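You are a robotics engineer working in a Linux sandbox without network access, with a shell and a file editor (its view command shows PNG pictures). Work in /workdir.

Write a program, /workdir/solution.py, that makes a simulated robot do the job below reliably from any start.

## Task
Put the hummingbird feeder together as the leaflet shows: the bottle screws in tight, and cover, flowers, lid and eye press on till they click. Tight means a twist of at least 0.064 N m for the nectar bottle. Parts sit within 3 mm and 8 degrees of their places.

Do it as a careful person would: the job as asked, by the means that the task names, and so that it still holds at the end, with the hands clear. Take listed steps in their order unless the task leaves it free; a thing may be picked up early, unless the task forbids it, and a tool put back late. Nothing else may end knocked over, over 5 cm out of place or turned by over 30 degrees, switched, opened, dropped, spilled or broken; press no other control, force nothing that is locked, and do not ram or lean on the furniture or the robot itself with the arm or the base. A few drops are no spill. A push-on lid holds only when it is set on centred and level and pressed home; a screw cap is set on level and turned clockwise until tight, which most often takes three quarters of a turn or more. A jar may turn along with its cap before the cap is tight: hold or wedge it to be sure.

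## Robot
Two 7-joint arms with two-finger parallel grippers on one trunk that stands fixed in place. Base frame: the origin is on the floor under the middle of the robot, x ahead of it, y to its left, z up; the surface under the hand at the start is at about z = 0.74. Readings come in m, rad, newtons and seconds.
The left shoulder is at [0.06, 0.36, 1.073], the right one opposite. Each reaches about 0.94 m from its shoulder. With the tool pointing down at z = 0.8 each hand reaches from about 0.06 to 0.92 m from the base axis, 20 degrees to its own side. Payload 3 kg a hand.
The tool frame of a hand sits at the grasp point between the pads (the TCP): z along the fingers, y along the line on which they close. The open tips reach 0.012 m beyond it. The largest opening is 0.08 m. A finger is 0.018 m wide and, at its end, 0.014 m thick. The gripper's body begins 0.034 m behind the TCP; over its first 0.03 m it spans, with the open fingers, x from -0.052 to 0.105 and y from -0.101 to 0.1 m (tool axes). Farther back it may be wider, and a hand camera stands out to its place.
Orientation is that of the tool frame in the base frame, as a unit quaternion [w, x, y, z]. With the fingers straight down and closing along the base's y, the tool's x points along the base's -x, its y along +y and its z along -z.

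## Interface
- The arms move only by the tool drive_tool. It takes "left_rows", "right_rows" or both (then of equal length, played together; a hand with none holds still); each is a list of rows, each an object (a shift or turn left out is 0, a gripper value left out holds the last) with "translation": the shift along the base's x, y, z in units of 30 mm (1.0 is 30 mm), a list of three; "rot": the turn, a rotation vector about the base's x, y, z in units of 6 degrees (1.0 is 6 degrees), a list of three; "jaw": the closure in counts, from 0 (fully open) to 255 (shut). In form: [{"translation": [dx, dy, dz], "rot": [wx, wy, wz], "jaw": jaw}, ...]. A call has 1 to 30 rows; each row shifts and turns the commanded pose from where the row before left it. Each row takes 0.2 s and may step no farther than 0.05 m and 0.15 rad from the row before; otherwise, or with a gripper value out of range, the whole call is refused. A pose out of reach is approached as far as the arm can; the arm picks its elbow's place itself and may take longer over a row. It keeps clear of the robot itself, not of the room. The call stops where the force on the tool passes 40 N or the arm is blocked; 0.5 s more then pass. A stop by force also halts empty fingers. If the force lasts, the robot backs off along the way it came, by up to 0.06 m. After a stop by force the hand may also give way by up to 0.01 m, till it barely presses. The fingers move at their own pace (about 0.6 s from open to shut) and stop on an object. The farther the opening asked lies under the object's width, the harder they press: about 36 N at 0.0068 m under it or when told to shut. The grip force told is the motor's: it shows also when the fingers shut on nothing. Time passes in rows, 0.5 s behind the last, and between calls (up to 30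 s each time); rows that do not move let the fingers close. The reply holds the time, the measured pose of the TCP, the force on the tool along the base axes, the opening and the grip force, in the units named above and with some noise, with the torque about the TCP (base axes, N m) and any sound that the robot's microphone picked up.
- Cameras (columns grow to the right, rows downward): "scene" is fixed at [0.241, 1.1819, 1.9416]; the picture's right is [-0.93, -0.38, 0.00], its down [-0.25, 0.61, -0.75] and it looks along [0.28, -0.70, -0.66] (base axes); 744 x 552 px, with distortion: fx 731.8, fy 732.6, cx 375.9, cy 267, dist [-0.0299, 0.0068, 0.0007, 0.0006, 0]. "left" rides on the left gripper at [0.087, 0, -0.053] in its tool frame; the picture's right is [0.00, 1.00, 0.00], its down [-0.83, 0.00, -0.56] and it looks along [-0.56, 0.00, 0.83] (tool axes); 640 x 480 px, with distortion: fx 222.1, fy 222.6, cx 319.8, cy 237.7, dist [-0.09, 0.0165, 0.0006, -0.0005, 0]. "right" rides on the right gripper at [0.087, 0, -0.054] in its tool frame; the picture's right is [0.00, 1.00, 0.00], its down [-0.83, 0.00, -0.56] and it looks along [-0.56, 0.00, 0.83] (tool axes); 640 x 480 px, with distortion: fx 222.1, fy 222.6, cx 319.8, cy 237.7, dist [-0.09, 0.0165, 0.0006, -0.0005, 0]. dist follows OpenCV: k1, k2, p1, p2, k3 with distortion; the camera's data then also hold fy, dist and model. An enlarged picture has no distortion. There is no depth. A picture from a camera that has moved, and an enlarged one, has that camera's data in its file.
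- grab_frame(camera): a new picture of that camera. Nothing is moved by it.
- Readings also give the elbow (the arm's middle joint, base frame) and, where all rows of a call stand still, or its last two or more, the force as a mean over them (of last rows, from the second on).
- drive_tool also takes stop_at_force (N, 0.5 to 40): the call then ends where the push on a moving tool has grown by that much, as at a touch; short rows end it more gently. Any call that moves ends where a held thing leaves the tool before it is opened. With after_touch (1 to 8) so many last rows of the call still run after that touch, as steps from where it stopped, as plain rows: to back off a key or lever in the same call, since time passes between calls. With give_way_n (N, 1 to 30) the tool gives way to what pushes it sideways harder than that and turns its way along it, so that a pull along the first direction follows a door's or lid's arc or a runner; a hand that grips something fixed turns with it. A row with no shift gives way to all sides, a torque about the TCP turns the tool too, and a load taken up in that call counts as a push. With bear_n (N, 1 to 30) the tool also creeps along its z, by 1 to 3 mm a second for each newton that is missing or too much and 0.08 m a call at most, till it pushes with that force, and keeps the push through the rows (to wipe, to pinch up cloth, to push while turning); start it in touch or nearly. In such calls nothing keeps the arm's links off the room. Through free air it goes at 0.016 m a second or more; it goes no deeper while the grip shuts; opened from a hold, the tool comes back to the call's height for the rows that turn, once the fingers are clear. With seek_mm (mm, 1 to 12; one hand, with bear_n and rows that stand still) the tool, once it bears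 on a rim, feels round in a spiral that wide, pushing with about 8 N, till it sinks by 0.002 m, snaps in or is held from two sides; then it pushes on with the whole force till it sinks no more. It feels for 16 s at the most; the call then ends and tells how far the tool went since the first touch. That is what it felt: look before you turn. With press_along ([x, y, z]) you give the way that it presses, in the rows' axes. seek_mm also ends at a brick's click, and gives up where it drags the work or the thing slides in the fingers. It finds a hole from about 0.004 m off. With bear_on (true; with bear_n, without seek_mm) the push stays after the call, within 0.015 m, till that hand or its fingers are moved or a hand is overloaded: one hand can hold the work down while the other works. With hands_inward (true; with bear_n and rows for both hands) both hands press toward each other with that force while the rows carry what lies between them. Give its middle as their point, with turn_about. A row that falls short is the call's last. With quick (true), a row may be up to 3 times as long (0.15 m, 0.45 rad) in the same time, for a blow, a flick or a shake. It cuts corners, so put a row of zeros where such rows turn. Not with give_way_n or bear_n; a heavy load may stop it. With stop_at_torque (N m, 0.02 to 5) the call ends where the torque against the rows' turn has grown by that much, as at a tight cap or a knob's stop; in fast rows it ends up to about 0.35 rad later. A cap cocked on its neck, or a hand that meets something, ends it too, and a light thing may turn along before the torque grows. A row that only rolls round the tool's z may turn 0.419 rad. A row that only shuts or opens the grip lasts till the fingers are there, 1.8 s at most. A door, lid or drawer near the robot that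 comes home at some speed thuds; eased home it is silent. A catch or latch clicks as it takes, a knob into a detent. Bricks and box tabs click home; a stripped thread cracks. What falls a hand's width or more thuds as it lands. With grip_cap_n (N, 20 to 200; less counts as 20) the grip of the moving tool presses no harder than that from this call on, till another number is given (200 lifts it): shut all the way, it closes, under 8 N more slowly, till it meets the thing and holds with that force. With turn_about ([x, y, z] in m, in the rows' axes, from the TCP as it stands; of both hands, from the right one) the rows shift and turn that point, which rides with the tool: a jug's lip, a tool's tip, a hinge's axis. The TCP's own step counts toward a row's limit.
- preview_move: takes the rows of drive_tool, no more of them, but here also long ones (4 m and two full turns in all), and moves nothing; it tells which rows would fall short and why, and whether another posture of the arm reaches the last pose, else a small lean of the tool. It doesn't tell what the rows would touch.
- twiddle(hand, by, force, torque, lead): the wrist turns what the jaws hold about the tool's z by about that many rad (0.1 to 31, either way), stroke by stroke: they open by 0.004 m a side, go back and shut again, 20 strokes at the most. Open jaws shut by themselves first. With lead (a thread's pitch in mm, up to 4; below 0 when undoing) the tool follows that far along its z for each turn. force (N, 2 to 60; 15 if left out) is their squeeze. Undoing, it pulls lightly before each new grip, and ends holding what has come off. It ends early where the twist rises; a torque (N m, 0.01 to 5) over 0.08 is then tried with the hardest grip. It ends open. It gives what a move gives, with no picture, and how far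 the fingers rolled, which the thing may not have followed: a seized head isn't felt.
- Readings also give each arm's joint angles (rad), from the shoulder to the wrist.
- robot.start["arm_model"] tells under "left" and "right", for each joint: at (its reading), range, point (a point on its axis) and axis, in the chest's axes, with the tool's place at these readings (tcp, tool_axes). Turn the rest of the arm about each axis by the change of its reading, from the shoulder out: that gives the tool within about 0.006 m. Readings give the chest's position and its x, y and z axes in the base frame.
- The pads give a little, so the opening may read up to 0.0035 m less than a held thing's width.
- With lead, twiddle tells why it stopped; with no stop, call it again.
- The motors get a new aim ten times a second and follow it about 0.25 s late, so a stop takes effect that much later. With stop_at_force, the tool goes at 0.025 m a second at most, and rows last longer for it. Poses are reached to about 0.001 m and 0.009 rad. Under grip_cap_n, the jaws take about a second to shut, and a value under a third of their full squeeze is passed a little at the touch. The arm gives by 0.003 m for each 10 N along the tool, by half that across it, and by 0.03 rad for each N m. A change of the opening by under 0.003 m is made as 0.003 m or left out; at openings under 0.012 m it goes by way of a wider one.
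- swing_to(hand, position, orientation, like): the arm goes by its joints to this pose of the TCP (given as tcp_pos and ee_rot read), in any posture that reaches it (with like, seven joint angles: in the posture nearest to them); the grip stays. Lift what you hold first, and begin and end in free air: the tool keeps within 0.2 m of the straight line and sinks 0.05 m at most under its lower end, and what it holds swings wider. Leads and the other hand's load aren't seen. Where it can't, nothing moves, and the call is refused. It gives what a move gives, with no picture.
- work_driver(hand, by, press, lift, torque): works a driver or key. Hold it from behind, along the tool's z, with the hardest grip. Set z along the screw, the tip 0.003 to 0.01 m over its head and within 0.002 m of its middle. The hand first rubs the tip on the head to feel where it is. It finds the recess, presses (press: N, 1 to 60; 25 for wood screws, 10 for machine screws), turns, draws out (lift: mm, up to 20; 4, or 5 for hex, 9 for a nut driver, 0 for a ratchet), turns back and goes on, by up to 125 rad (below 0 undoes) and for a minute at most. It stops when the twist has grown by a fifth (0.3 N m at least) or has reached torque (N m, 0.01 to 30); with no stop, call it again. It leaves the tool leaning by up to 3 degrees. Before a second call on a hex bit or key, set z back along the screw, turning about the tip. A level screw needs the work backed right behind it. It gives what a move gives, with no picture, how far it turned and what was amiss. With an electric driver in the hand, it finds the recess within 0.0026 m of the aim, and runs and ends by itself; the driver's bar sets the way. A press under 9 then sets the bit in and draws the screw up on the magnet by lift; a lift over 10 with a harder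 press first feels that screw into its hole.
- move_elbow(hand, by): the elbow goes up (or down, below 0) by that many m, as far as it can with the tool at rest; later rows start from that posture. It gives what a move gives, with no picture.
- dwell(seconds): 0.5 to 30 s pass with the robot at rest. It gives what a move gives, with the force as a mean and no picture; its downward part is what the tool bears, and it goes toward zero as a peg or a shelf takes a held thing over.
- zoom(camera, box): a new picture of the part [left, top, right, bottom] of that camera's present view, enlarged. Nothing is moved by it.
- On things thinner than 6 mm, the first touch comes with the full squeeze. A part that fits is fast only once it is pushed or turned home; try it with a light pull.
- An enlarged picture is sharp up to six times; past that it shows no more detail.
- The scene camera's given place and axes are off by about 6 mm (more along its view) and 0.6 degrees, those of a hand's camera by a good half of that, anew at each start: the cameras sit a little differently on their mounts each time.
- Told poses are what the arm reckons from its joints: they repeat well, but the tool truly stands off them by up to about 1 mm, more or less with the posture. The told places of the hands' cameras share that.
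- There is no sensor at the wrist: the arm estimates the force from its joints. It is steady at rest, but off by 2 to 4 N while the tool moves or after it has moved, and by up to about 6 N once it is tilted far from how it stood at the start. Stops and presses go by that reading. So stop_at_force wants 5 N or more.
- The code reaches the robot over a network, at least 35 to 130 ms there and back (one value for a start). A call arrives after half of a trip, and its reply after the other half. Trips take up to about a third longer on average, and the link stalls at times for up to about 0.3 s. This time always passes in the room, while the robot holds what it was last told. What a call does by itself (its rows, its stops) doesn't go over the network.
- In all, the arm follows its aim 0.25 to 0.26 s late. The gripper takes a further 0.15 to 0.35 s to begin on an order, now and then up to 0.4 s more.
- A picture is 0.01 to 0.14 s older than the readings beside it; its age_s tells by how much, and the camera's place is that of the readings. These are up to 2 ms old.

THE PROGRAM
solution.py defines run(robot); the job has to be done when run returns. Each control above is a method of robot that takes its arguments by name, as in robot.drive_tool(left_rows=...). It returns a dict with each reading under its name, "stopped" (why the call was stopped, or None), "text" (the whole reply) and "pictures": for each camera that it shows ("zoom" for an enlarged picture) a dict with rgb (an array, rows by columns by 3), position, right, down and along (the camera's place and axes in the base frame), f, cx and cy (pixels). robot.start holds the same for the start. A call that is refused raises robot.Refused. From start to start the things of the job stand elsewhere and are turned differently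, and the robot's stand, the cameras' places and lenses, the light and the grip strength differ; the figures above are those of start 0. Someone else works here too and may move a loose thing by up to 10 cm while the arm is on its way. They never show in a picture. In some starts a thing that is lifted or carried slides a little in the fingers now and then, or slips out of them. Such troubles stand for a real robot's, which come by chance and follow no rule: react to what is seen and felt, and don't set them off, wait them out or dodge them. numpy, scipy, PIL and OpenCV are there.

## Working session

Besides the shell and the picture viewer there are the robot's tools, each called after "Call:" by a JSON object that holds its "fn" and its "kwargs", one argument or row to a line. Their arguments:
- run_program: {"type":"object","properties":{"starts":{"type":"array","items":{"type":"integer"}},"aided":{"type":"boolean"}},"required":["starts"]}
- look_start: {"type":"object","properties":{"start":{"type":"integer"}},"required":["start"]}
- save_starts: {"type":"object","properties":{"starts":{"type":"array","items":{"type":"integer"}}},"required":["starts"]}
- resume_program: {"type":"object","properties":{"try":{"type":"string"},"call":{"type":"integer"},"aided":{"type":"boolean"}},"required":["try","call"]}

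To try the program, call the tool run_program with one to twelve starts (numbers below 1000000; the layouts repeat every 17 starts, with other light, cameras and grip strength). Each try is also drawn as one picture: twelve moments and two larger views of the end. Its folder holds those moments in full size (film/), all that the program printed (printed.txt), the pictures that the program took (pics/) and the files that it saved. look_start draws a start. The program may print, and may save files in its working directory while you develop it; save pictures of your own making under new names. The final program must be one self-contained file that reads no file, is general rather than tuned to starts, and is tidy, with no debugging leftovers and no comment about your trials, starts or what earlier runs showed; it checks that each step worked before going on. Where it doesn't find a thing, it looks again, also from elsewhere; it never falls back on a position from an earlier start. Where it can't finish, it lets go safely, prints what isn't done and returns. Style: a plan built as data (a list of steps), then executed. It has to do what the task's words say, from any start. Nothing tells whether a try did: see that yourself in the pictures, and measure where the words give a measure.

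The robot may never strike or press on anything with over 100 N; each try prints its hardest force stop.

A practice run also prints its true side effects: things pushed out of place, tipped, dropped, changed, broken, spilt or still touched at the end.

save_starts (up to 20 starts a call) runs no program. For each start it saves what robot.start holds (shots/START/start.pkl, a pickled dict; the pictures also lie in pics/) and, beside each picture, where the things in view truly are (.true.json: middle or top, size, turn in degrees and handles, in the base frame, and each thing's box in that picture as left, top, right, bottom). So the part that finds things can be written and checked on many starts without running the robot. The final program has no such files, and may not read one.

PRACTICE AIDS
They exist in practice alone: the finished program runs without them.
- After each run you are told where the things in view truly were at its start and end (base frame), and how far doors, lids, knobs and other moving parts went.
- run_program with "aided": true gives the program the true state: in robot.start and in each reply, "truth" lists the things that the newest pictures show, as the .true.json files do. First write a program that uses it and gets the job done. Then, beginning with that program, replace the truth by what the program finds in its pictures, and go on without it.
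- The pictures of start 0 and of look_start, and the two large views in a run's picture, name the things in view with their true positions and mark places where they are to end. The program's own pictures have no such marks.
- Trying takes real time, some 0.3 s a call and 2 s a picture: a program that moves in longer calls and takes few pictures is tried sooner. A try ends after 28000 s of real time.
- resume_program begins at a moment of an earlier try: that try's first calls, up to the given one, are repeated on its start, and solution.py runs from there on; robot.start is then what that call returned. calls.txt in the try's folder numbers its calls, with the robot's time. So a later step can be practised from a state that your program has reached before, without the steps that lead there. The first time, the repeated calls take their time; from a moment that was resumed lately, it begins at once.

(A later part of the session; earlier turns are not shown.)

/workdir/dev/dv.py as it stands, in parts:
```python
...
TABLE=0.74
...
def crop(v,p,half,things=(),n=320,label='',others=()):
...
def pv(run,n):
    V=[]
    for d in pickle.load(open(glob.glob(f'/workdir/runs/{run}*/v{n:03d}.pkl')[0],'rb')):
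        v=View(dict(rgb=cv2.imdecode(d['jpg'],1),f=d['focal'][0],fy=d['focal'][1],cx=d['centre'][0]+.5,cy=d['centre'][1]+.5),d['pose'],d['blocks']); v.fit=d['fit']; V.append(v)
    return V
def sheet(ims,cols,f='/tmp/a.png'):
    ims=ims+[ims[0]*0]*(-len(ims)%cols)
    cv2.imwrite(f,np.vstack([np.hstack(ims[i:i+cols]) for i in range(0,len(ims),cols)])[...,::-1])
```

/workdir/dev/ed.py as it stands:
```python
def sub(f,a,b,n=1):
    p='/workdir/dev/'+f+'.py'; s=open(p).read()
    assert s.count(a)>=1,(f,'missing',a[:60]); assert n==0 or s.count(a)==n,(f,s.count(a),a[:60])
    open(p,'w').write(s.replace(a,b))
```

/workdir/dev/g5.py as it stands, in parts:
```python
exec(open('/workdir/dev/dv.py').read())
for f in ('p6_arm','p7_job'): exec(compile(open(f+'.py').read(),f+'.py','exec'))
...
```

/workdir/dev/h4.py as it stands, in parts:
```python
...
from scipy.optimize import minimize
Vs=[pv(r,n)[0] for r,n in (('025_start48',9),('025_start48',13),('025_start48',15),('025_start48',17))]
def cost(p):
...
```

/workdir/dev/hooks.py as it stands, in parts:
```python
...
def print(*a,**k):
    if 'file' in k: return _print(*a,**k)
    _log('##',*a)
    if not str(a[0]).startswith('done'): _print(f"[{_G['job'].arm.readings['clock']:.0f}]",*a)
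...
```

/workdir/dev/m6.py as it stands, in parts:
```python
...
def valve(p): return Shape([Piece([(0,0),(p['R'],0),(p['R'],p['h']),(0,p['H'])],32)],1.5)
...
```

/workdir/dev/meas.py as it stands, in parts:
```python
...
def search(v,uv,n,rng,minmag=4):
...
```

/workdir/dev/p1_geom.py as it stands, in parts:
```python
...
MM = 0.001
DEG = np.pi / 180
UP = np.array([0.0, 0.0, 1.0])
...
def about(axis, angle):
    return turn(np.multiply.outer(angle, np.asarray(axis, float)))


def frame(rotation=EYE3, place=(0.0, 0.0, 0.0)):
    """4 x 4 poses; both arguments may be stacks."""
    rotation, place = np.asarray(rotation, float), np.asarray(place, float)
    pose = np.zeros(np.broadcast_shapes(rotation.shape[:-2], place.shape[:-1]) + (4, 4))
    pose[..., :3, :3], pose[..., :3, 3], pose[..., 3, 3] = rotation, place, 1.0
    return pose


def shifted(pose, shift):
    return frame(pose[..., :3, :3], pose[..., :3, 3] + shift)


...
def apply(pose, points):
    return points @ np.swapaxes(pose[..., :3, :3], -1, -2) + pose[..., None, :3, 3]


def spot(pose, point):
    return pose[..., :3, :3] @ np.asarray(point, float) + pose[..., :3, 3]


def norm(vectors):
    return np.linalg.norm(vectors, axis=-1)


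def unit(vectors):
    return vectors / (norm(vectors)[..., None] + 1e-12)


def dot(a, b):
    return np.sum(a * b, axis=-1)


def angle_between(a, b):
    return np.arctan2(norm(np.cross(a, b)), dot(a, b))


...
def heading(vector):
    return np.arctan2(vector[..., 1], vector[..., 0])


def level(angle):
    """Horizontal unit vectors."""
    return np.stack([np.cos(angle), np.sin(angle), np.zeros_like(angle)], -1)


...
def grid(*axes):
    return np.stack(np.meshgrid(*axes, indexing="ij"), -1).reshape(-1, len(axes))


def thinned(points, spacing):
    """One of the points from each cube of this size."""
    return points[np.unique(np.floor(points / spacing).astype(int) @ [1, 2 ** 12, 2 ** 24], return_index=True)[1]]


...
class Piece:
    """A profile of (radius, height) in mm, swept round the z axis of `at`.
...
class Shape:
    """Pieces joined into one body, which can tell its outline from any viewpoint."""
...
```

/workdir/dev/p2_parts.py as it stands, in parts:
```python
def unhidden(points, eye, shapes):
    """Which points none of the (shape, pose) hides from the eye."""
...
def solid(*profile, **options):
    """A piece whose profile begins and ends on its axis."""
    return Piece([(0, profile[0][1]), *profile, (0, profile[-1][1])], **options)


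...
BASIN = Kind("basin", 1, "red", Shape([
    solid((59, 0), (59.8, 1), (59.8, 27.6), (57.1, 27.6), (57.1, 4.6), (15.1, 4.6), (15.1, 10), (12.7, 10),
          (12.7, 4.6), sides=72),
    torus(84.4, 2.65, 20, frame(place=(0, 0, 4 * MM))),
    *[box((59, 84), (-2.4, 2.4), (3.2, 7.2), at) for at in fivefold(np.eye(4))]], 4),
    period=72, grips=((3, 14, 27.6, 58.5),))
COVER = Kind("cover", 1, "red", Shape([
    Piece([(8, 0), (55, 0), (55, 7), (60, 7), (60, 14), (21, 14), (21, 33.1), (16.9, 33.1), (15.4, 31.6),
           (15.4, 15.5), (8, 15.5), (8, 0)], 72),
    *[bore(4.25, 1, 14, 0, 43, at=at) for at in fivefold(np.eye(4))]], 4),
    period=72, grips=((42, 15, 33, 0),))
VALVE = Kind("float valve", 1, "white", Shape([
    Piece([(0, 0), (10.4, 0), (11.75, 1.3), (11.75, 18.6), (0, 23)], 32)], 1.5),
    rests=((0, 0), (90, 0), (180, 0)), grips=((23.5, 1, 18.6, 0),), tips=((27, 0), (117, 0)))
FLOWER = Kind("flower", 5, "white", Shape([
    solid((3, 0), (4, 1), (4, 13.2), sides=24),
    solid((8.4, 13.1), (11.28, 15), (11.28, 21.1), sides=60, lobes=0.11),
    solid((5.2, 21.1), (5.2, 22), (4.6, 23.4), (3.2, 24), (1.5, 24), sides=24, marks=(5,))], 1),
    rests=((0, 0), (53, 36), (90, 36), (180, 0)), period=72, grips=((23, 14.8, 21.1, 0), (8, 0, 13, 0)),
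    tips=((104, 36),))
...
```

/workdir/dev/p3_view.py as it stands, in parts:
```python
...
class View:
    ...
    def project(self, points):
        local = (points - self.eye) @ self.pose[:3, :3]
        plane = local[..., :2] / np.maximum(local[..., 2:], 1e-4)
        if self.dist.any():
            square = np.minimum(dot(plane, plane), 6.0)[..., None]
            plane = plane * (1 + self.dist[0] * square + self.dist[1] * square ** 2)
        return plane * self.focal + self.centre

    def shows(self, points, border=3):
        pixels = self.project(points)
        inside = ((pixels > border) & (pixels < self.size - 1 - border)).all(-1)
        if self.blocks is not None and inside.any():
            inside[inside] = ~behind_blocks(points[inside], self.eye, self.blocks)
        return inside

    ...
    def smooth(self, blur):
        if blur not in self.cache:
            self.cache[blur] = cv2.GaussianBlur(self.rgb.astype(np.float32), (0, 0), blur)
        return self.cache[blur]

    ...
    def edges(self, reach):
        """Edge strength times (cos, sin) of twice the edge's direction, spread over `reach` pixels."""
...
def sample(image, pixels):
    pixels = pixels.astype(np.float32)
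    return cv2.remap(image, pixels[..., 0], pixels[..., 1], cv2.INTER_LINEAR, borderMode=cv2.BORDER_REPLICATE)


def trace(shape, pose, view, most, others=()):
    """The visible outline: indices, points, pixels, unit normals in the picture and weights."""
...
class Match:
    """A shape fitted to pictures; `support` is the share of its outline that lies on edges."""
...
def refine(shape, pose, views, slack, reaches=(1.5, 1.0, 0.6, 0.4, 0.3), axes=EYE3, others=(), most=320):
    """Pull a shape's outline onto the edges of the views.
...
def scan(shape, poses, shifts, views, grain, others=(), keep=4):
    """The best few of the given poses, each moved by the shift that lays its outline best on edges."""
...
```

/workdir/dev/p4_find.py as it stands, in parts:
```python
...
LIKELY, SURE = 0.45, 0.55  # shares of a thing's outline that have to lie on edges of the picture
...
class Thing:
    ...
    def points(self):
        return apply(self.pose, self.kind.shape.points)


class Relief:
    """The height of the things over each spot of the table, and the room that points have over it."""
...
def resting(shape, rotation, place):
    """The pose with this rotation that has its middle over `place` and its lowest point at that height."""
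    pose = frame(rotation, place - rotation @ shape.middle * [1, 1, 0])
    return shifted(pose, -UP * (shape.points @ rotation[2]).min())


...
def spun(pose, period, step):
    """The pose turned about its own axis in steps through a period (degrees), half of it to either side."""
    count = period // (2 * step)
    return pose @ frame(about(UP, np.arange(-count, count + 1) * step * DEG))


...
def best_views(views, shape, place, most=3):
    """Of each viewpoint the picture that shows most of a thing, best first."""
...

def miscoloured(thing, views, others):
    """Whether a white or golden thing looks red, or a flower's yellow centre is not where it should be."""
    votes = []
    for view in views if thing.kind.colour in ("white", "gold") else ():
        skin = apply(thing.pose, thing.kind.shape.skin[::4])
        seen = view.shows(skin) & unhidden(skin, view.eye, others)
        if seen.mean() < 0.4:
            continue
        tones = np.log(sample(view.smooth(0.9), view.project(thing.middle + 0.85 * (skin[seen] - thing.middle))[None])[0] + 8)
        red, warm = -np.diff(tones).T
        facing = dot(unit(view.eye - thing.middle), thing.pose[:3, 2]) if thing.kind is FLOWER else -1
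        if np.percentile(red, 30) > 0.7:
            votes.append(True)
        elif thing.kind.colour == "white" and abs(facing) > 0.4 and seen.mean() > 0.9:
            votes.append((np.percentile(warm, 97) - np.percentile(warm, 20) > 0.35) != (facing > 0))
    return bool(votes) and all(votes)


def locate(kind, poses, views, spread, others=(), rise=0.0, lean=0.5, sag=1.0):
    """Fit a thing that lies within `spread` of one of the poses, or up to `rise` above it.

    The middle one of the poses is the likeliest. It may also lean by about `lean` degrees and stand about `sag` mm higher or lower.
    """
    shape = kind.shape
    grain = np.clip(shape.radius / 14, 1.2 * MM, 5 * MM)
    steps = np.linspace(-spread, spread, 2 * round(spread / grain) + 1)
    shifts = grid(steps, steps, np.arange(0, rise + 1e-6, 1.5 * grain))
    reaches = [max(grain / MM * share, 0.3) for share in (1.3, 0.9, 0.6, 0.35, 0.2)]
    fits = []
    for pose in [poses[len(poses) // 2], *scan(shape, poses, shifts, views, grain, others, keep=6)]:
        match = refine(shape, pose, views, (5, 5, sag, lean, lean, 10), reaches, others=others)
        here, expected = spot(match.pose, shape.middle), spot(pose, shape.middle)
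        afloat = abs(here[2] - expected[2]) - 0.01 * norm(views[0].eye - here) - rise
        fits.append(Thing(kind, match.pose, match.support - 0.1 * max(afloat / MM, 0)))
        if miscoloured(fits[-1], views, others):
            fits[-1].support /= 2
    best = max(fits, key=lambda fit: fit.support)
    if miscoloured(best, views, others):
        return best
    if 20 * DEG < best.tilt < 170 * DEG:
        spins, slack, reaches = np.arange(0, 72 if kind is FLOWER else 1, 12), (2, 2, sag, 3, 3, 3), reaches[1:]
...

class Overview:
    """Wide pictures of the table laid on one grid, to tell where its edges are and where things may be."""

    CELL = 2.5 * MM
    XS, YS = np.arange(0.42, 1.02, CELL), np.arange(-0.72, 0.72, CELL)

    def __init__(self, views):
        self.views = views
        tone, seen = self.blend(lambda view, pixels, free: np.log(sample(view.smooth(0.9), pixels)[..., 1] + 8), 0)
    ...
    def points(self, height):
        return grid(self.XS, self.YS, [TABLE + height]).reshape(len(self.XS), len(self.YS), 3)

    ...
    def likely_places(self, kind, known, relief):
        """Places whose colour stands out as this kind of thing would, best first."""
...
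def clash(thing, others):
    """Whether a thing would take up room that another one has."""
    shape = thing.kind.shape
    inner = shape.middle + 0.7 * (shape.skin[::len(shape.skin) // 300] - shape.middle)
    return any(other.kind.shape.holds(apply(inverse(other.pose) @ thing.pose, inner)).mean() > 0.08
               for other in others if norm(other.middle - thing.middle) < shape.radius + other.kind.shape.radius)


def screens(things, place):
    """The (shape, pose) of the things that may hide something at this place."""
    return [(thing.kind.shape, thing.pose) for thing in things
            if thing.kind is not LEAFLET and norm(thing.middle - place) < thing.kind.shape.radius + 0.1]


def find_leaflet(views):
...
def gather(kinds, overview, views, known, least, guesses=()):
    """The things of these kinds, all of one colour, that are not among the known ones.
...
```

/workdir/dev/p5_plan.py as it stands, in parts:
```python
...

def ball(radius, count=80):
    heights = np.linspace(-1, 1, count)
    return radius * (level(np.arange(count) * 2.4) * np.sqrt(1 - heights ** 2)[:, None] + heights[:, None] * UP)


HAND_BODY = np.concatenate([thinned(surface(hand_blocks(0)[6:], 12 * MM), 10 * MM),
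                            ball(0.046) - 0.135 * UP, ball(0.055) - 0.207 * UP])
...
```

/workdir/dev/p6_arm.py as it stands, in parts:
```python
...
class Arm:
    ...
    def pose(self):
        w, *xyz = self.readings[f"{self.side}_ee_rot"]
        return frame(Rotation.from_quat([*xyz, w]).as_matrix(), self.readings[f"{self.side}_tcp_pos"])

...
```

```bash
cd /workdir; for s in 53 54 57 60 62 63; do echo == $s; ls runs/029_start$s/v9*.pkl | tr '\n' ' '; grep -n -E "DEV DROP|##|missing" runs/029_start$s/log.txt | head -14 | cut -c1-170; done
```

```text
== 53
runs/029_start53/v901.pkl runs/029_start53/v902.pkl runs/029_start53/v903.pkl runs/029_start53/v904.pkl runs/029_start53/v905.pkl runs/029_start53/v906.pkl runs/029_start53/v907.pkl runs/029_start53/v908.pkl runs/029_start53/v909.pkl runs/029_start53/v910.pkl runs/029_start53/v911.pkl runs/029_start53/v912.pkl runs/029_start53/v913.pkl runs/029_start53/v914.pkl runs/029_start53/v915.pkl runs/029_start53/v916.pkl runs/029_start53/v917.pkl 13:[  66.4] ## done: stand the basin within reach
19:[  88.9]    DEV DROP valve (0.595 0.146 0.825)
20:[  90.0] ## setback: the float valve slipped out of the fingers
33:[ 163.9] ## done: set the float valve into the basin's ring
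39:[ 178.7]    DEV DROP cover (0.590 0.171 0.834)
40:[ 179.8] ## setback: the cover slipped out of the fingers
42:[ 218.2]    missing 1 ['cover']
43:[ 272.0]    missing 1 ['cover']
44:[ 327.8]    missing 1 ['cover']
46:[ 327.8] ## setback: no cover is to be seen
48:[ 377.2]    missing 1 ['cover']
49:[ 424.7]    missing 1 ['cover']
50:[ 480.7]    missing 1 ['cover']
52:[ 480.7] ## setback: no cover is to be seen
== 54
runs/029_start54/v901.pkl runs/029_start54/v902.pkl runs/029_start54/v903.pkl runs/029_start54/v904.pkl runs/029_start54/v905.pkl runs/029_start54/v906.pkl runs/029_start54/v907.pkl runs/029_start54/v908.pkl runs/029_start54/v909.pkl runs/029_start54/v910.pkl runs/029_start54/v911.pkl runs/029_start54/v912.pkl runs/029_start54/v913.pkl runs/029_start54/v914.pkl runs/029_start54/v915.pkl runs/029_start54/v916.pkl runs/029_start54/v917.pkl 18:[  70.4] ## done: stand the basin within reach
24:[  92.5]    DEV DROP valve (0.676 -0.005 0.825)
25:[  93.7] ## setback: the float valve slipped out of the fingers
38:[ 168.2] ## done: set the float valve into the basin's ring
44:[ 190.4]    DEV DROP cover (0.680 -0.034 0.830)
45:[ 191.5] ## setback: the cover slipped out of the fingers
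47:[ 229.1]    missing 1 ['cover']
48:[ 282.1]    missing 1 ['cover']
49:[ 343.7]    missing 1 ['cover']
51:[ 343.7] ## setback: no cover is to be seen
53:[ 399.6]    missing 1 ['cover']
54:[ 454.4]    missing 1 ['cover']
55:[ 516.5]    missing 1 ['cover']
57:[ 516.5] ## setback: no cover is to be seen
== 57
runs/029_start57/v901.pkl runs/029_start57/v902.pkl runs/029_start57/v903.pkl runs/029_start57/v904.pkl runs/029_start57/v905.pkl runs/029_start57/v906.pkl runs/029_start57/v907.pkl runs/029_start57/v908.pkl runs/029_start57/v909.pkl runs/029_start57/v910.pkl runs/029_start57/v911.pkl runs/029_start57/v912.pkl runs/029_start57/v913.pkl runs/029_start57/v914.pkl runs/029_start57/v915.pkl runs/029_start57/v916.pkl runs/029_start57/v917.pkl 13:[  71.9] ## done: stand the basin within reach
19:[  86.7]    DEV DROP valve (0.590 0.225 0.825)
20:[  87.8] ## setback: the float valve slipped out of the fingers
34:[ 165.8] ## done: set the float valve into the basin's ring
40:[ 182.9]    DEV DROP cover (0.633 0.240 0.836)
41:[ 184.1] ## setback: the cover slipped out of the fingers
43:[ 223.7]    missing 1 ['cover']
44:[ 270.2]    missing 1 ['cover']
45:[ 328.1]    missing 1 ['cover']
47:[ 328.1] ## setback: no cover is to be seen
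49:[ 380.9]    missing 1 ['cover']
50:[ 428.1]    missing 1 ['cover']
51:[ 487.1]    missing 1 ['cover']
53:[ 487.1] ## setback: no cover is to be seen
== 60
runs/029_start60/v901.pkl runs/029_start60/v902.pkl runs/029_start60/v903.pkl runs/029_start60/v904.pkl runs/029_start60/v905.pkl runs/029_start60/v906.pkl runs/029_start60/v907.pkl runs/029_start60/v908.pkl runs/029_start60/v909.pkl runs/029_start60/v910.pkl runs/029_start60/v911.pkl runs/029_start60/v912.pkl runs/029_start60/v913.pkl runs/029_start60/v914.pkl runs/029_start60/v915.pkl runs/029_start60/v916.pkl runs/029_start60/v917.pkl runs/029_start60/v918.pkl 13:[  73.5] ## done: stand the basin within reach
20:[  92.3]    DEV DROP valve (0.711 0.343 0.826)
21:[  93.5] ## setback: the float valve slipped out of the fingers
65:[ 242.1] ## setback: the float valve does not go in
103:[ 409.1] ## done: set the float valve into the basin's ring
109:[ 426.1]    DEV DROP cover (0.770 0.378 0.836)
110:[ 427.2] ## setback: the cover slipped out of the fingers
112:[ 468.0]    missing 1 ['cover']
113:[ 519.0]    missing 1 ['cover']
114:[ 575.0]    missing 1 ['cover']
116:[ 575.0] ## setback: no cover is to be seen
118:[ 627.8]    missing 1 ['cover']
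119:[ 680.7]    missing 1 ['cover']
124:[ 786.7] ## setback: the cover did not click
== 62
runs/029_start62/v901.pkl runs/029_start62/v902.pkl runs/029_start62/v903.pkl runs/029_start62/v904.pkl runs/029_start62/v905.pkl runs/029_start62/v906.pkl runs/029_start62/v907.pkl runs/029_start62/v908.pkl runs/029_start62/v909.pkl runs/029_start62/v910.pkl runs/029_start62/v911.pkl runs/029_start62/v912.pkl runs/029_start62/v913.pkl runs/029_start62/v914.pkl runs/029_start62/v915.pkl runs/029_start62/v916.pkl runs/029_start62/v917.pkl runs/029_start62/v918.pkl 8:[  49.1] ## setback: the basin is not where it was
19:[ 118.2] ## done: stand the basin within reach
25:[ 142.7]    DEV DROP valve (0.669 -0.027 0.795)
26:[ 143.8] ## setback: the float valve slipped out of the fingers
58:[ 283.9] ## done: set the float valve into the basin's ring
64:[ 297.5]    DEV DROP cover (0.682 -0.002 0.830)
65:[ 298.6] ## setback: the cover slipped out of the fingers
67:[ 335.9]    missing 1 ['cover']
68:[ 393.1]    missing 1 ['cover']
69:[ 451.9]    missing 1 ['cover']
71:[ 451.9] ## setback: no cover is to be seen
73:[ 509.8]    missing 1 ['cover']
74:[ 567.8]    missing 1 ['cover']
75:[ 630.0]    missing 1 ['cover']
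== 63
runs/029_start63/v901.pkl runs/029_start63/v902.pkl runs/029_start63/v903.pkl runs/029_start63/v904.pkl runs/029_start63/v905.pkl runs/029_start63/v906.pkl runs/029_start63/v907.pkl runs/029_start63/v908.pkl runs/029_start63/v909.pkl runs/029_start63/v910.pkl runs/029_start63/v911.pkl runs/029_start63/v912.pkl runs/029_start63/v913.pkl runs/029_start63/v914.pkl runs/029_start63/v915.pkl runs/029_start63/v916.pkl 8:[  64.7] ## setback: the basin is not where it was
19:[ 138.3] ## done: stand the basin within reach
25:[ 158.1]    DEV DROP valve (0.746 0.300 0.817)
26:[ 159.1] ## setback: the float valve slipped out of the fingers
48:[ 268.5] ## done: set the float valve into the basin's ring
54:[ 287.5]    DEV DROP cover (0.676 0.041 0.844)
55:[ 288.6] ## setback: the cover slipped out of the fingers
61:[ 383.9] ## setback: the cover did not click
63:[ 425.5]    missing 1 ['cover']
64:[ 495.4]    missing 1 ['flower', 'float valve']
69:[ 603.9] ## setback: the cover is not where it was
71:[ 647.5]    missing 1 ['cover']
72:[ 647.5]    missing 1 ['flower', 'float valve']
73:[ 717.1]    missing 1 ['cover']
```

```bash
cd /workdir/dev; cat > k1.py <<'EOF'
exec(open('/workdir/dev/dv.py').read())
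NEW=replace(VALVE,shape=Shape([Piece([(0,0),(10.4,0),(11.75,1.0),(11.75,18.9),(3.6,23),(0,23)],32)],1.5))
def flipped(kind,pose):
    w,lo,hi,_=kind.grips[0]
    return pose@frame(about((1,0,0),np.pi),UP*(lo+hi)*MM)
ims=[]
for run,ns in (('029_start60',(7,9,11,13,23,25)),('025_start48',(9,13,15,17))):
    for n in ns:
        V=pv(run,n); v=V[0]; out=[]
        for p in (v.fit,flipped(NEW,v.fit)):
            m=refine(NEW.shape,p,V,(3,3,1,3,3,3),(1.5,1,.6,.4,.3))
            # supported length
            idx,pts,px,nr,w=trace(NEW.shape,m.pose,v,320)
            ray=unit(v.eye-pts); 
            out.append((m.support,m.seen,m.pose))
        print(run,n,[f'{s:.2f} {k}' for s,k,_ in out],f'{np.degrees(angle_between(v.fit[:3,2],UP)):.0f}')
        c=spot(v.fit,NEW.shape.middle)
        for s,k,p in out: ims.append(crop(v,c,.022,[Thing(NEW,p)],n=240,label=f'{n} {s:.2f}'))
sheet(ims,6)
EOF
python k1.py
```

```text
029_start60 7 ['0.87 118', '0.87 118'] 91
029_start60 9 ['0.96 116', '0.96 116'] 28
029_start60 11 ['0.93 116', '0.93 120'] 27
029_start60 13 ['0.80 107', '0.93 101'] 2
029_start60 23 ['0.52 118', '0.52 118'] 0
029_start60 25 ['0.43 116', '0.43 116'] 90
025_start48 9 ['0.88 135', '0.63 136'] 90
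025_start48 13 ['0.89 140', '0.65 138'] 90
025_start48 15 ['0.89 140', '0.63 139'] 90
025_start48 17 ['0.88 121', '0.87 118'] 90
```

View /tmp/a.png

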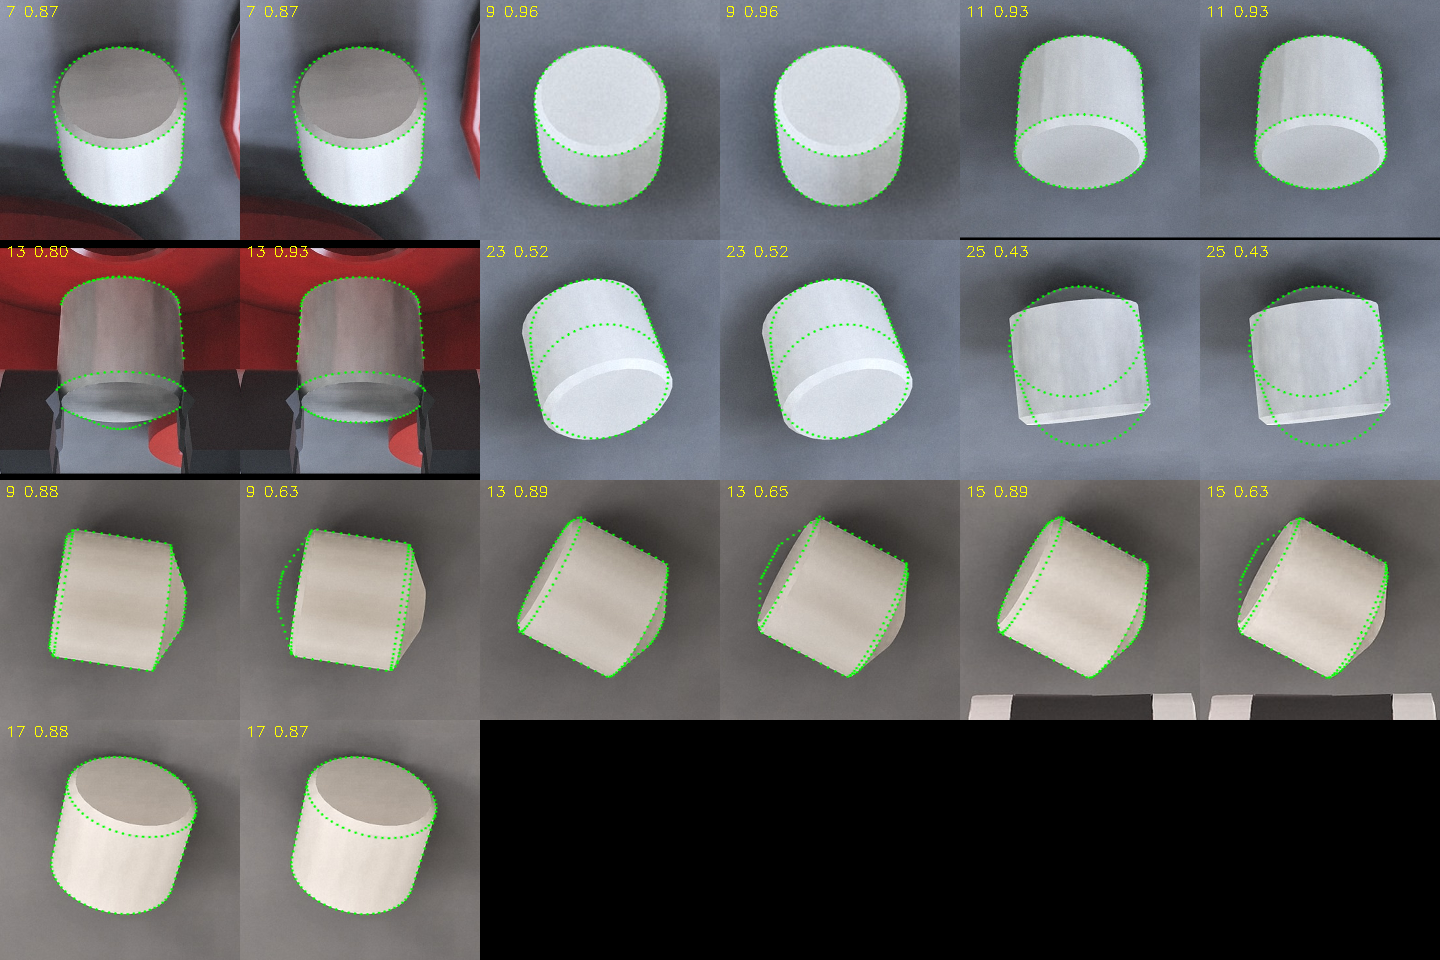

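```bash
cd /workdir/dev; mkdir -p bak; cp p*.py hooks.py bak/; cat > /tmp/e.py <<'EOF'
from ed import sub
sub('p2_parts','''    Piece([(0, 0), (10.4, 0), (11.75, 1.3), (11.75, 18.6), (0, 23)], 32)], 1.5),
    rests=((0, 0), (90, 0), (180, 0)), grips=((23.5, 1, 18.6, 0),), tips=((27, 0), (117, 0)))''',
'''    solid((10.4, 0), (11.75, 1), (11.75, 18.9), (3.6, 23), sides=32, marks=(1,))], 1.5),
    rests=((0, 0), (90, 0), (152, 0), (180, 0)), grips=((23.5, 1, 18.9, 0),), tips=((27, 0), (117, 0)))''')
sub('p2_parts','''        self.members, self.middle, self.radius, self.clear = members, first.middle, first.radius, first.clear
''','''        self.members, self.middle, self.radius = members, first.middle, first.radius
        self.clear, self.skin = first.clear, first.skin
''')
sub('p3_view','''    """A shape fitted to pictures; `support` is the share of its outline that lies on edges."""
    pose: np.ndarray
    support: float
    seen: int = 0
''','''    """A shape fitted to pictures.

    `support` is the share of its outline that lies on edges, `surplus` by how many points that is more than half.
    """
    pose: np.ndarray
    support: float = 0.0
    surplus: float = 0.0
''')
sub('p3_view','return Match(first, 0.0)','return Match(first)')
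sub('p3_view','hits = total = seen = 0','hits = total = 0')
sub('p3_view','total, seen = total + weight.sum(), seen + len(points)','total += weight.sum()')
sub('p3_view','return Match(pose, hits / max(total, 20), seen)','return Match(pose, hits / max(total, 20), hits - total / 2)')
EOF
python /tmp/e.py; grep -n "\.seen" *.py | head; cat > k1.py <<'EOF'
exec(open('/workdir/dev/dv.py').read())
def overturned(thing, eye):
    _, low, high, _ = thing.kind.grips[0]
    other = Thing(thing.kind, thing.pose @ frame(about((1, 0, 0), np.pi), UP * (low + high) * MM))
    ray = thing.middle - eye
    return shifted(other.pose, ray / ray[2] * (thing.points[:, 2].min() - other.points[:, 2].min()))
import re
rows=[]
for f in sorted(glob.glob('/workdir/runs/02[2-9]_start*/log.txt')):
    run=f.split('/')[-2]
    for l in open(f):
        m=re.search(r'#(\d+) locate float valve n=(\d+) sup=(\S+) .*tilt=(\S+)',l)
        if m and (int(m[2])==1): rows.append((run,int(m[1]),float(m[3]),float(m[4])))
print(len(rows)); out=[]
for run,n,s,t in rows:
    V=pv(run,n); v=V[0]
    a=refine(VALVE.shape,v.fit,V,(2,2,1,3,3,3),(1,.6,.4,.3)); b=refine(VALVE.shape,overturned(Thing(VALVE,a.pose),v.eye),V,(2,2,1,3,3,3),(1,.6,.4,.3))
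    out.append(f'{run[1:3]}.{run[9:]}.{n} t{t:.0f} {a.support:.2f}/{b.support:.2f} {a.surplus-b.surplus:+.0f}')
print(' | '.join(out))
EOF
python k1.py
```

```text
f1.py:25:    print(s,np.round(c[:2]-t['centre'][:2],4),round(np.degrees(heading(m.pose[:3,0]))-t['yaw']-90,1),np.round(sorted([o.support for o in out])[::-1][:4],2),m.seen,round(time.time()-t0,1))
k1.py:15:            out.append((m.support,m.seen,m.pose))
p7_job.py:159:        seen = self.seen_with(member)
p7_job.py:170:        view = self.arm.look_at(np.concatenate([thing.points for thing in self.seen_with(member)]), 8 * MM)
88Traceback (most recent call last):
  File "/tmp/e.py", line 1, in <module>
    from ed import sub
ModuleNotFoundError: No module named 'ed'
Traceback (most recent call last):
  File "/workdir/dev/k1.py", line 18, in <module>
    out.append(f'{run[1:3]}.{run[9:]}.{n} t{t:.0f} {a.support:.2f}/{b.support:.2f} {a.surplus-b.surplus:+.0f}')
                                                                                    ^^^^^^^^^
AttributeError: 'Match' object has no attribute 'surplus'
```

```bash
cd /workdir/dev; PYTHONPATH=. python /tmp/e.py; python k1.py
```

```text
88
22.35.5 t0 0.98/0.78 +12 | 22.35.9 t0 0.84/0.67 +12 | 22.48.1 t0 0.98/0.76 +13 | 22.48.5 t0 0.85/0.66 +14 | 23.37.7 t0 0.97/0.78 +11 | 23.37.11 t0 0.85/0.65 +15 | 23.38.1 t0 0.97/0.77 +13 | 23.38.5 t0 0.83/0.66 +12 | 23.40.5 t0 0.97/0.74 +16 | 23.40.9 t0 0.83/0.63 +17 | 23.48.1 t0 0.98/0.78 +11 | 23.48.3 t0 0.34/0.34 +5 | 24.37.5 t0 0.97/0.77 +11 | 24.37.9 t0 0.83/0.64 +15 | 24.38.1 t0 0.97/0.77 +12 | 24.38.5 t0 0.84/0.61 +20 | 24.40.5 t0 0.97/0.74 +16 | 24.40.9 t0 0.83/0.64 +16 | 24.42.4 t0 0.98/0.78 +11 | 24.42.8 t0 0.87/0.69 +13 | 24.44.5 t0 0.97/0.78 +11 | 24.44.9 t0 0.89/0.71 +12 | 24.48.1 t0 0.04/0.04 +10 | 24.48.3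 t0 0.98/0.78 +12 | 24.48.4 t0 0.97/0.83 +5 | 25.34.5 t0 0.98/0.75 +15 | 25.34.10 t1 0.93/0.72 +14 | 25.35.9 t0 0.02/0.01 +16 | 25.35.11 t0 0.99/0.75 +16 | 25.35.16 t0 0.93/0.70 +17 | 25.38.5 t0 0.97/0.74 +16 | 25.38.10 t0 0.87/0.67 +16 | 25.39.5 t0 0.98/0.76 +15 | 25.39.10 t1 0.93/0.72 +14 | 25.44.7 t0 0.07/0.07 +14 | 25.44.9 t0 0.97/0.75 +15 | 25.44.14 t0 0.84/0.65 +15 | 25.48.5 t0 0.98/0.75 +15 | 25.48.7 t90 0.03/0.03 -2 | 25.48.9 t90 0.88/0.64 +26 | 25.48.11 t91 0.04/0.04 -8 | 25.48.13 t90 0.87/0.61 +35 | 25.48.15 t90 0.87/0.64 +32 | 25.48.17 t90 0.87/0.87 +11 | 25.48.19 t90 0.07/0.10 -16 | 28.39.7 t0 0.98/0.75 +15 | 28.39.12 t0 0.94/0.73 +15 | 28.48.5 t0 0.98/0.75 +15 | 28.48.10 t1 0.91/0.67 +20 | 28.58.1 t0 0.98/0.75 +16 | 28.58.6 t0 0.83/0.63 +16 | 28.59.5 t0 0.97/0.74 +15 | 28.59.10 t0 0.90/0.67 +18 | 28.64.1 t0 0.96/0.75 +14 | 28.64.6 t0 0.86/0.66 +15 | 29.53.5 t0 0.96/0.73 +16 | 29.53.7 t0 0.96/0.73 +15 | 29.53.12 t0 0.85/0.65 +16 | 29.54.7 t0 0.97/0.75 +16 | 29.54.9 t0 0.97/0.75 +15 | 29.54.14 t0 0.85/0.64 +16 | 29.57.5 t0 0.98/0.75 +15 | 29.57.7 t0 0.84/0.65 +14 | 29.57.12 t0 0.88/0.66 +17 | 29.60.5 t0 0.98/0.75 +15 | 29.60.7 t91 0.87/0.84 -7 | 29.60.9 t28 0.96/0.81 +5 | 29.60.11 t27 0.93/0.88 -6 | 29.60.23 t0 0.52/0.44 +9 | 29.60.25 t90 0.43/0.39 +8 | 29.60.27 t92 0.46/0.21 +32 | 29.60.29 t92 0.42/0.39 +6 | 29.60.31 t90 0.87/0.69 +12 | 29.60.33 t21 0.78/0.69 +5 | 29.60.35 t0 0.98/0.73 +20 | 29.60.40 t0 0.93/0.71 +15 | 29.62.7 t0 0.97/0.75 +15 | 29.62.9 t179 0.79/0.95 -16 | 29.62.11 t111 0.52/0.66 -13 | 29.62.13 t90 0.91/0.63 +37 | 29.62.15 t27 0.40/0.30 +14 | 29.62.17 t0 0.97/0.74 +15 | 29.62.22 t0 0.83/0.65 +13 | 29.63.7 t0 0.95/0.74 +15 | 29.63.9 t0 0.94/0.71 +15 | 29.63.11 t0 0.98/0.75 +15 | 29.63.13 t0 0.98/0.75 +15 | 29.63.18 t1 0.89/0.69 +15
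```

```bash
cd /workdir/dev; cat > /tmp/e.py <<'EOF'
from ed import sub
s=open('/workdir/dev/p4_find.py').read()
a=s.index('def miscoloured'); b=s.index('class Overview')
new='''def miscoloured(thing, views, others):
    """Whether a thing is not as red as it should be, or a flower's yellow centre is not where it should be."""
    votes, colour = [], thing.kind.colour
    for view in views if colour in ("white", "gold", "red") else ():
        skin = apply(thing.pose, thing.kind.shape.skin[::len(thing.kind.shape.skin) // 400])
        seen = view.shows(skin) & unhidden(skin, view.eye, others)
        if seen.mean() < 0.4:
            continue
        pixels = view.project(thing.middle + 0.85 * (skin[seen] - thing.middle))
        red, warm = -np.diff(np.log(sample(view.smooth(0.9), pixels[None])[0] + 8)).T
        facing = dot(unit(view.eye - thing.middle), thing.pose[:3, 2]) if thing.kind is FLOWER else -1
        if colour == "red":
            votes.append(np.percentile(red, 60) < 0.4)
        elif np.percentile(red, 30) > 0.7:
            votes.append(True)
        elif colour == "white" and abs(facing) > 0.4 and seen.mean() > 0.9:
            votes.append((np.percentile(warm, 97) - np.percentile(warm, 20) > 0.35) != (facing > 0))
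    return bool(votes) and all(votes)


def right_way_up(valve, views, others):
    """The float valve as it was fitted or with its ends swapped, which only its chamfer may tell apart."""
    _, low, high, _ = VALVE.grips[0]
    swapped = Thing(VALVE, valve.pose @ frame(about((1, 0, 0), np.pi), UP * (low + high) * MM))
    ray = valve.middle - views[0].eye
    swapped.pose = shifted(swapped.pose, ray / ray[2] * (valve.points[:, 2].min() - swapped.points[:, 2].min()))
    kept, other = (refine(VALVE.shape, thing.pose, views, (2, 2, 1, 3, 3, 3), (1, 0.6, 0.4, 0.3), others=others)
                   for thing in (valve, swapped))
    if other.surplus > kept.surplus + 2 and other.support > LIKELY:
        return Thing(VALVE, other.pose, valve.support + max(other.support - kept.support, 0))
    return valve


def search_steps(shape, spread):
    """How finely to search for a shape: the grain, the shifts along one axis and the reaches of its fit."""
    grain = np.clip(shape.radius / 14, 1.2 * MM, 5 * MM)
    return (grain, np.linspace(-spread, spread, 2 * round(spread / grain) + 1),
            [max(grain / MM * share, 0.3) for share in (1.3, 0.9, 0.6, 0.35, 0.2)])


def locate(kind, poses, views, spread, others=(), rise=0.0, lean=0.5, sag=1.0):
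    """Fit a thing that lies within `spread` of one of the poses, or up to `rise` above it.

    The middle one of the poses is the likeliest. The thing may also lean by about `lean` degrees and
    stand about `sag` mm higher or lower.
    """
    shape, fits = kind.shape, []
    grain, steps, reaches = search_steps(shape, spread)
    shifts = grid(steps, steps, np.arange(0, rise + 1e-6, 1.5 * grain))
    for pose in [poses[len(poses) // 2], *scan(shape, poses, shifts, views, grain, others, keep=6)]:
        match = refine(shape, pose, views, (5, 5, sag, lean, lean, 10), reaches, others=others)
        here, expected = spot(match.pose, shape.middle), spot(pose, shape.middle)
        afloat = abs(here[2] - expected[2]) - 0.01 * norm(views[0].eye - here) - rise
        fits.append(Thing(kind, match.pose, match.support - 0.1 * max(afloat / MM, 0)))
        if miscoloured(fits[-1], views, others):
            fits[-1].support /= 2
    best = max(fits, key=lambda fit: fit.support)
    if best.support < 0.3 or miscoloured(best, views, others):
        return best
    if 20 * DEG < best.tilt < 170 * DEG:
        spins, slack, reaches = np.arange(0, 72 if kind is FLOWER else 1, 12), (2, 2, sag, 3, 3, 3), reaches[1:]
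    else:
        spins, slack, reaches = [-8, -4, 4, 8] * bool(kind.period), (2, 2, sag / 3, lean / 3, lean / 3, 2), reaches[3:]
    for pose in [best.pose @ frame(about(UP, spin * DEG)) for spin in spins]:
        match = refine(shape, pose, views, slack, reaches, others=others)
        if match.support > best.support + 0.01:
            best = Thing(kind, match.pose, match.support)
    return right_way_up(best, views, others) if kind is VALVE else best


def locate_propped(kind, place, views, spread, others):
    """Fit a thing that is propped up by others, so that it leans by up to 40 degrees and its height is open."""
    shape, fits = kind.shape, []
    grain, steps, reaches = search_steps(shape, spread)
    poses = [resting(shape, about(UP, heading(axis)) @ about((0, 1, 0), angle_between(axis, UP)), place)
             for axis in ball(1, 300 if shape.radius > 0.04 else 150)
             if any(abs(angle_between(axis, UP) / DEG - tilt) < 40 for tilt, _ in kind.rests)]
    for pose in scan(shape, poses, grid(steps, steps, [0]), views[:1], grain, keep=8):
        pose = refine(shape, pose, views[:1], (5, 5, 5, 10, 10, 10), reaches[:3]).pose
        ray = unit(spot(pose, shape.middle) - views[0].eye)
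        pose, = scan(shape, [pose], np.arange(-0.04, 0.02, grain)[:, None] * ray, views, grain, others, keep=1)
        fits.append(refine(shape, pose, views, (5, 5, 5, 10, 10, 10), reaches, others=others))
    pose = max(fits, key=lambda match: match.support).pose
    return locate(kind, spun(pose, kind.period, 9), views, grain, others, lean=3, sag=2)


'''
open('/workdir/dev/p4_find.py','w').write(s[:a]+new+s[b:])
ball='''def ball(radius, count=80):
    heights = np.linspace(-1, 1, count)
    return radius * (level(np.arange(count) * 2.4) * np.sqrt(1 - heights ** 2)[:, None] + heights[:, None] * UP)


'''
sub('p5_plan',ball,'')
sub('p1_geom','def thinned(',ball.replace('count=80):\n','count=80):\n    """Points spread evenly over a sphere."""\n')+'def thinned(')
EOF
PYTHONPATH=. python /tmp/e.py; cat > k2.py <<'EOF'
exec(open('/workdir/dev/dv.py').read())
ims=[]
for s,n,true in ((53,903,(.657,.184,.775)),(54,903,(.707,.024,.775)),(57,903,(.666,.248,.774)),(60,904,(.787,.355,.773)),(62,905,(.697,.031,.775)),(63,905,(.68,.08,.77))):
    V=pv(f'029_start{s}',n); W=[v for v in V if v.fit==0]; O=Overview(W); t0=time.time()
    known=[find_leaflet(W)]; known+=gather([BASIN],O,V,known,LIKELY)
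    P=O.likely_places(COVER,known,Relief(known))[:4]
    print(s,[f'{k.support:.2f}' for k in known],np.round(P[:,:2]-true[:2],3).tolist(),f'{time.time()-t0:.0f}s')
    best=None
    for p in P:
        t0=time.time(); p=np.array([*p[:2],TABLE]); bv=best_views(V,COVER.shape,p)
        f=locate_propped(COVER,p,bv,0.06,screens(known,p))
        print('    ',f'{f.support:.2f}',np.round((f.middle-true)*1000),f'{np.degrees(f.tilt):.0f} low {(f.points[:,2].min()-TABLE)*1000:.1f}',clash(f,known),f'{time.time()-t0:.1f}s')
        if best is None or f.support>best[0].support: best=f,bv
    ims.append(crop(best[1][0],best[0].middle,.11,[best[0]],n=400,label=f'{s} {best[0].support:.2f}'))
sheet(ims,3)
EOF
python k2.py
```

```text
53 ['0.64'] [[0.003, -0.002], [-0.099, -0.024], [0.018, 0.171]] 3s
     0.77 [-0.  0.  1.] 20 low 1.0 False 1.5s
     0.31 [-71. -16.   3.] 15 low 8.3 False 1.4s
     0.17 [ 34. 174.  39.] 40 low 25.9 False 1.4s
54 ['0.80'] [[0.003, 0.006], [-0.049, -0.074], [-0.129, 0.083]] 3s
     0.84 [-1.  1. -1.] 20 low -0.2 False 1.4s
     0.48 [   1. -108.   22.] 38 low 10.4 False 1.4s
     0.15 [-134.  107.   13.] 39 low 0.5 False 0.9s
57 ['0.81'] [[0.007, -0.001], [-0.111, -0.031], [0.052, 0.114]] 3s
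     0.82 [ 1.  1. -1.] 18 low 0.3 False 1.5s
     0.31 [-54. -55.   4.] 31 low -4.6 False 1.4s
     0.17 [ 61. 110. -14.] 33 low -24.2 False 1.4s
60 ['0.77'] [[-0.002, -0.01], [-0.079, 0.08], [-0.122, -0.063]] 3s
     0.84 [ 1. -1.  1.] 17 low 1.4 False 1.4s
     0.49 [-56.  61. -21.] 0 low -4.9 False 1.0s
     0.24 [-111.  -45.    3.] 28 low -4.1 False 1.4s
62 ['0.85'] [[0.001, 0.004], [-0.029, -0.091], [-0.112, 0.166]] 3s
     0.80 [-0.  1. -0.] 20 low 0.5 False 1.6s
     0.38 [-31. -63. -23.] 17 low -19.8 False 1.6s
     0.17 [-116.  164.  -13.] 39 low -25.7 False 1.5s
63 ['0.91', '0.70'] [[0.003, 0.015], [0.11, -0.385], [0.013, 0.37]] 4s
     0.80 [-3. 24. -4.] 9 low 0.8 False 2.0s
     0.42 [  74. -391.   -5.] 10 low -0.6 False 2.4s
     0.08 [-12. 348.  32.] 26 low 22.8 False 1.0s
```

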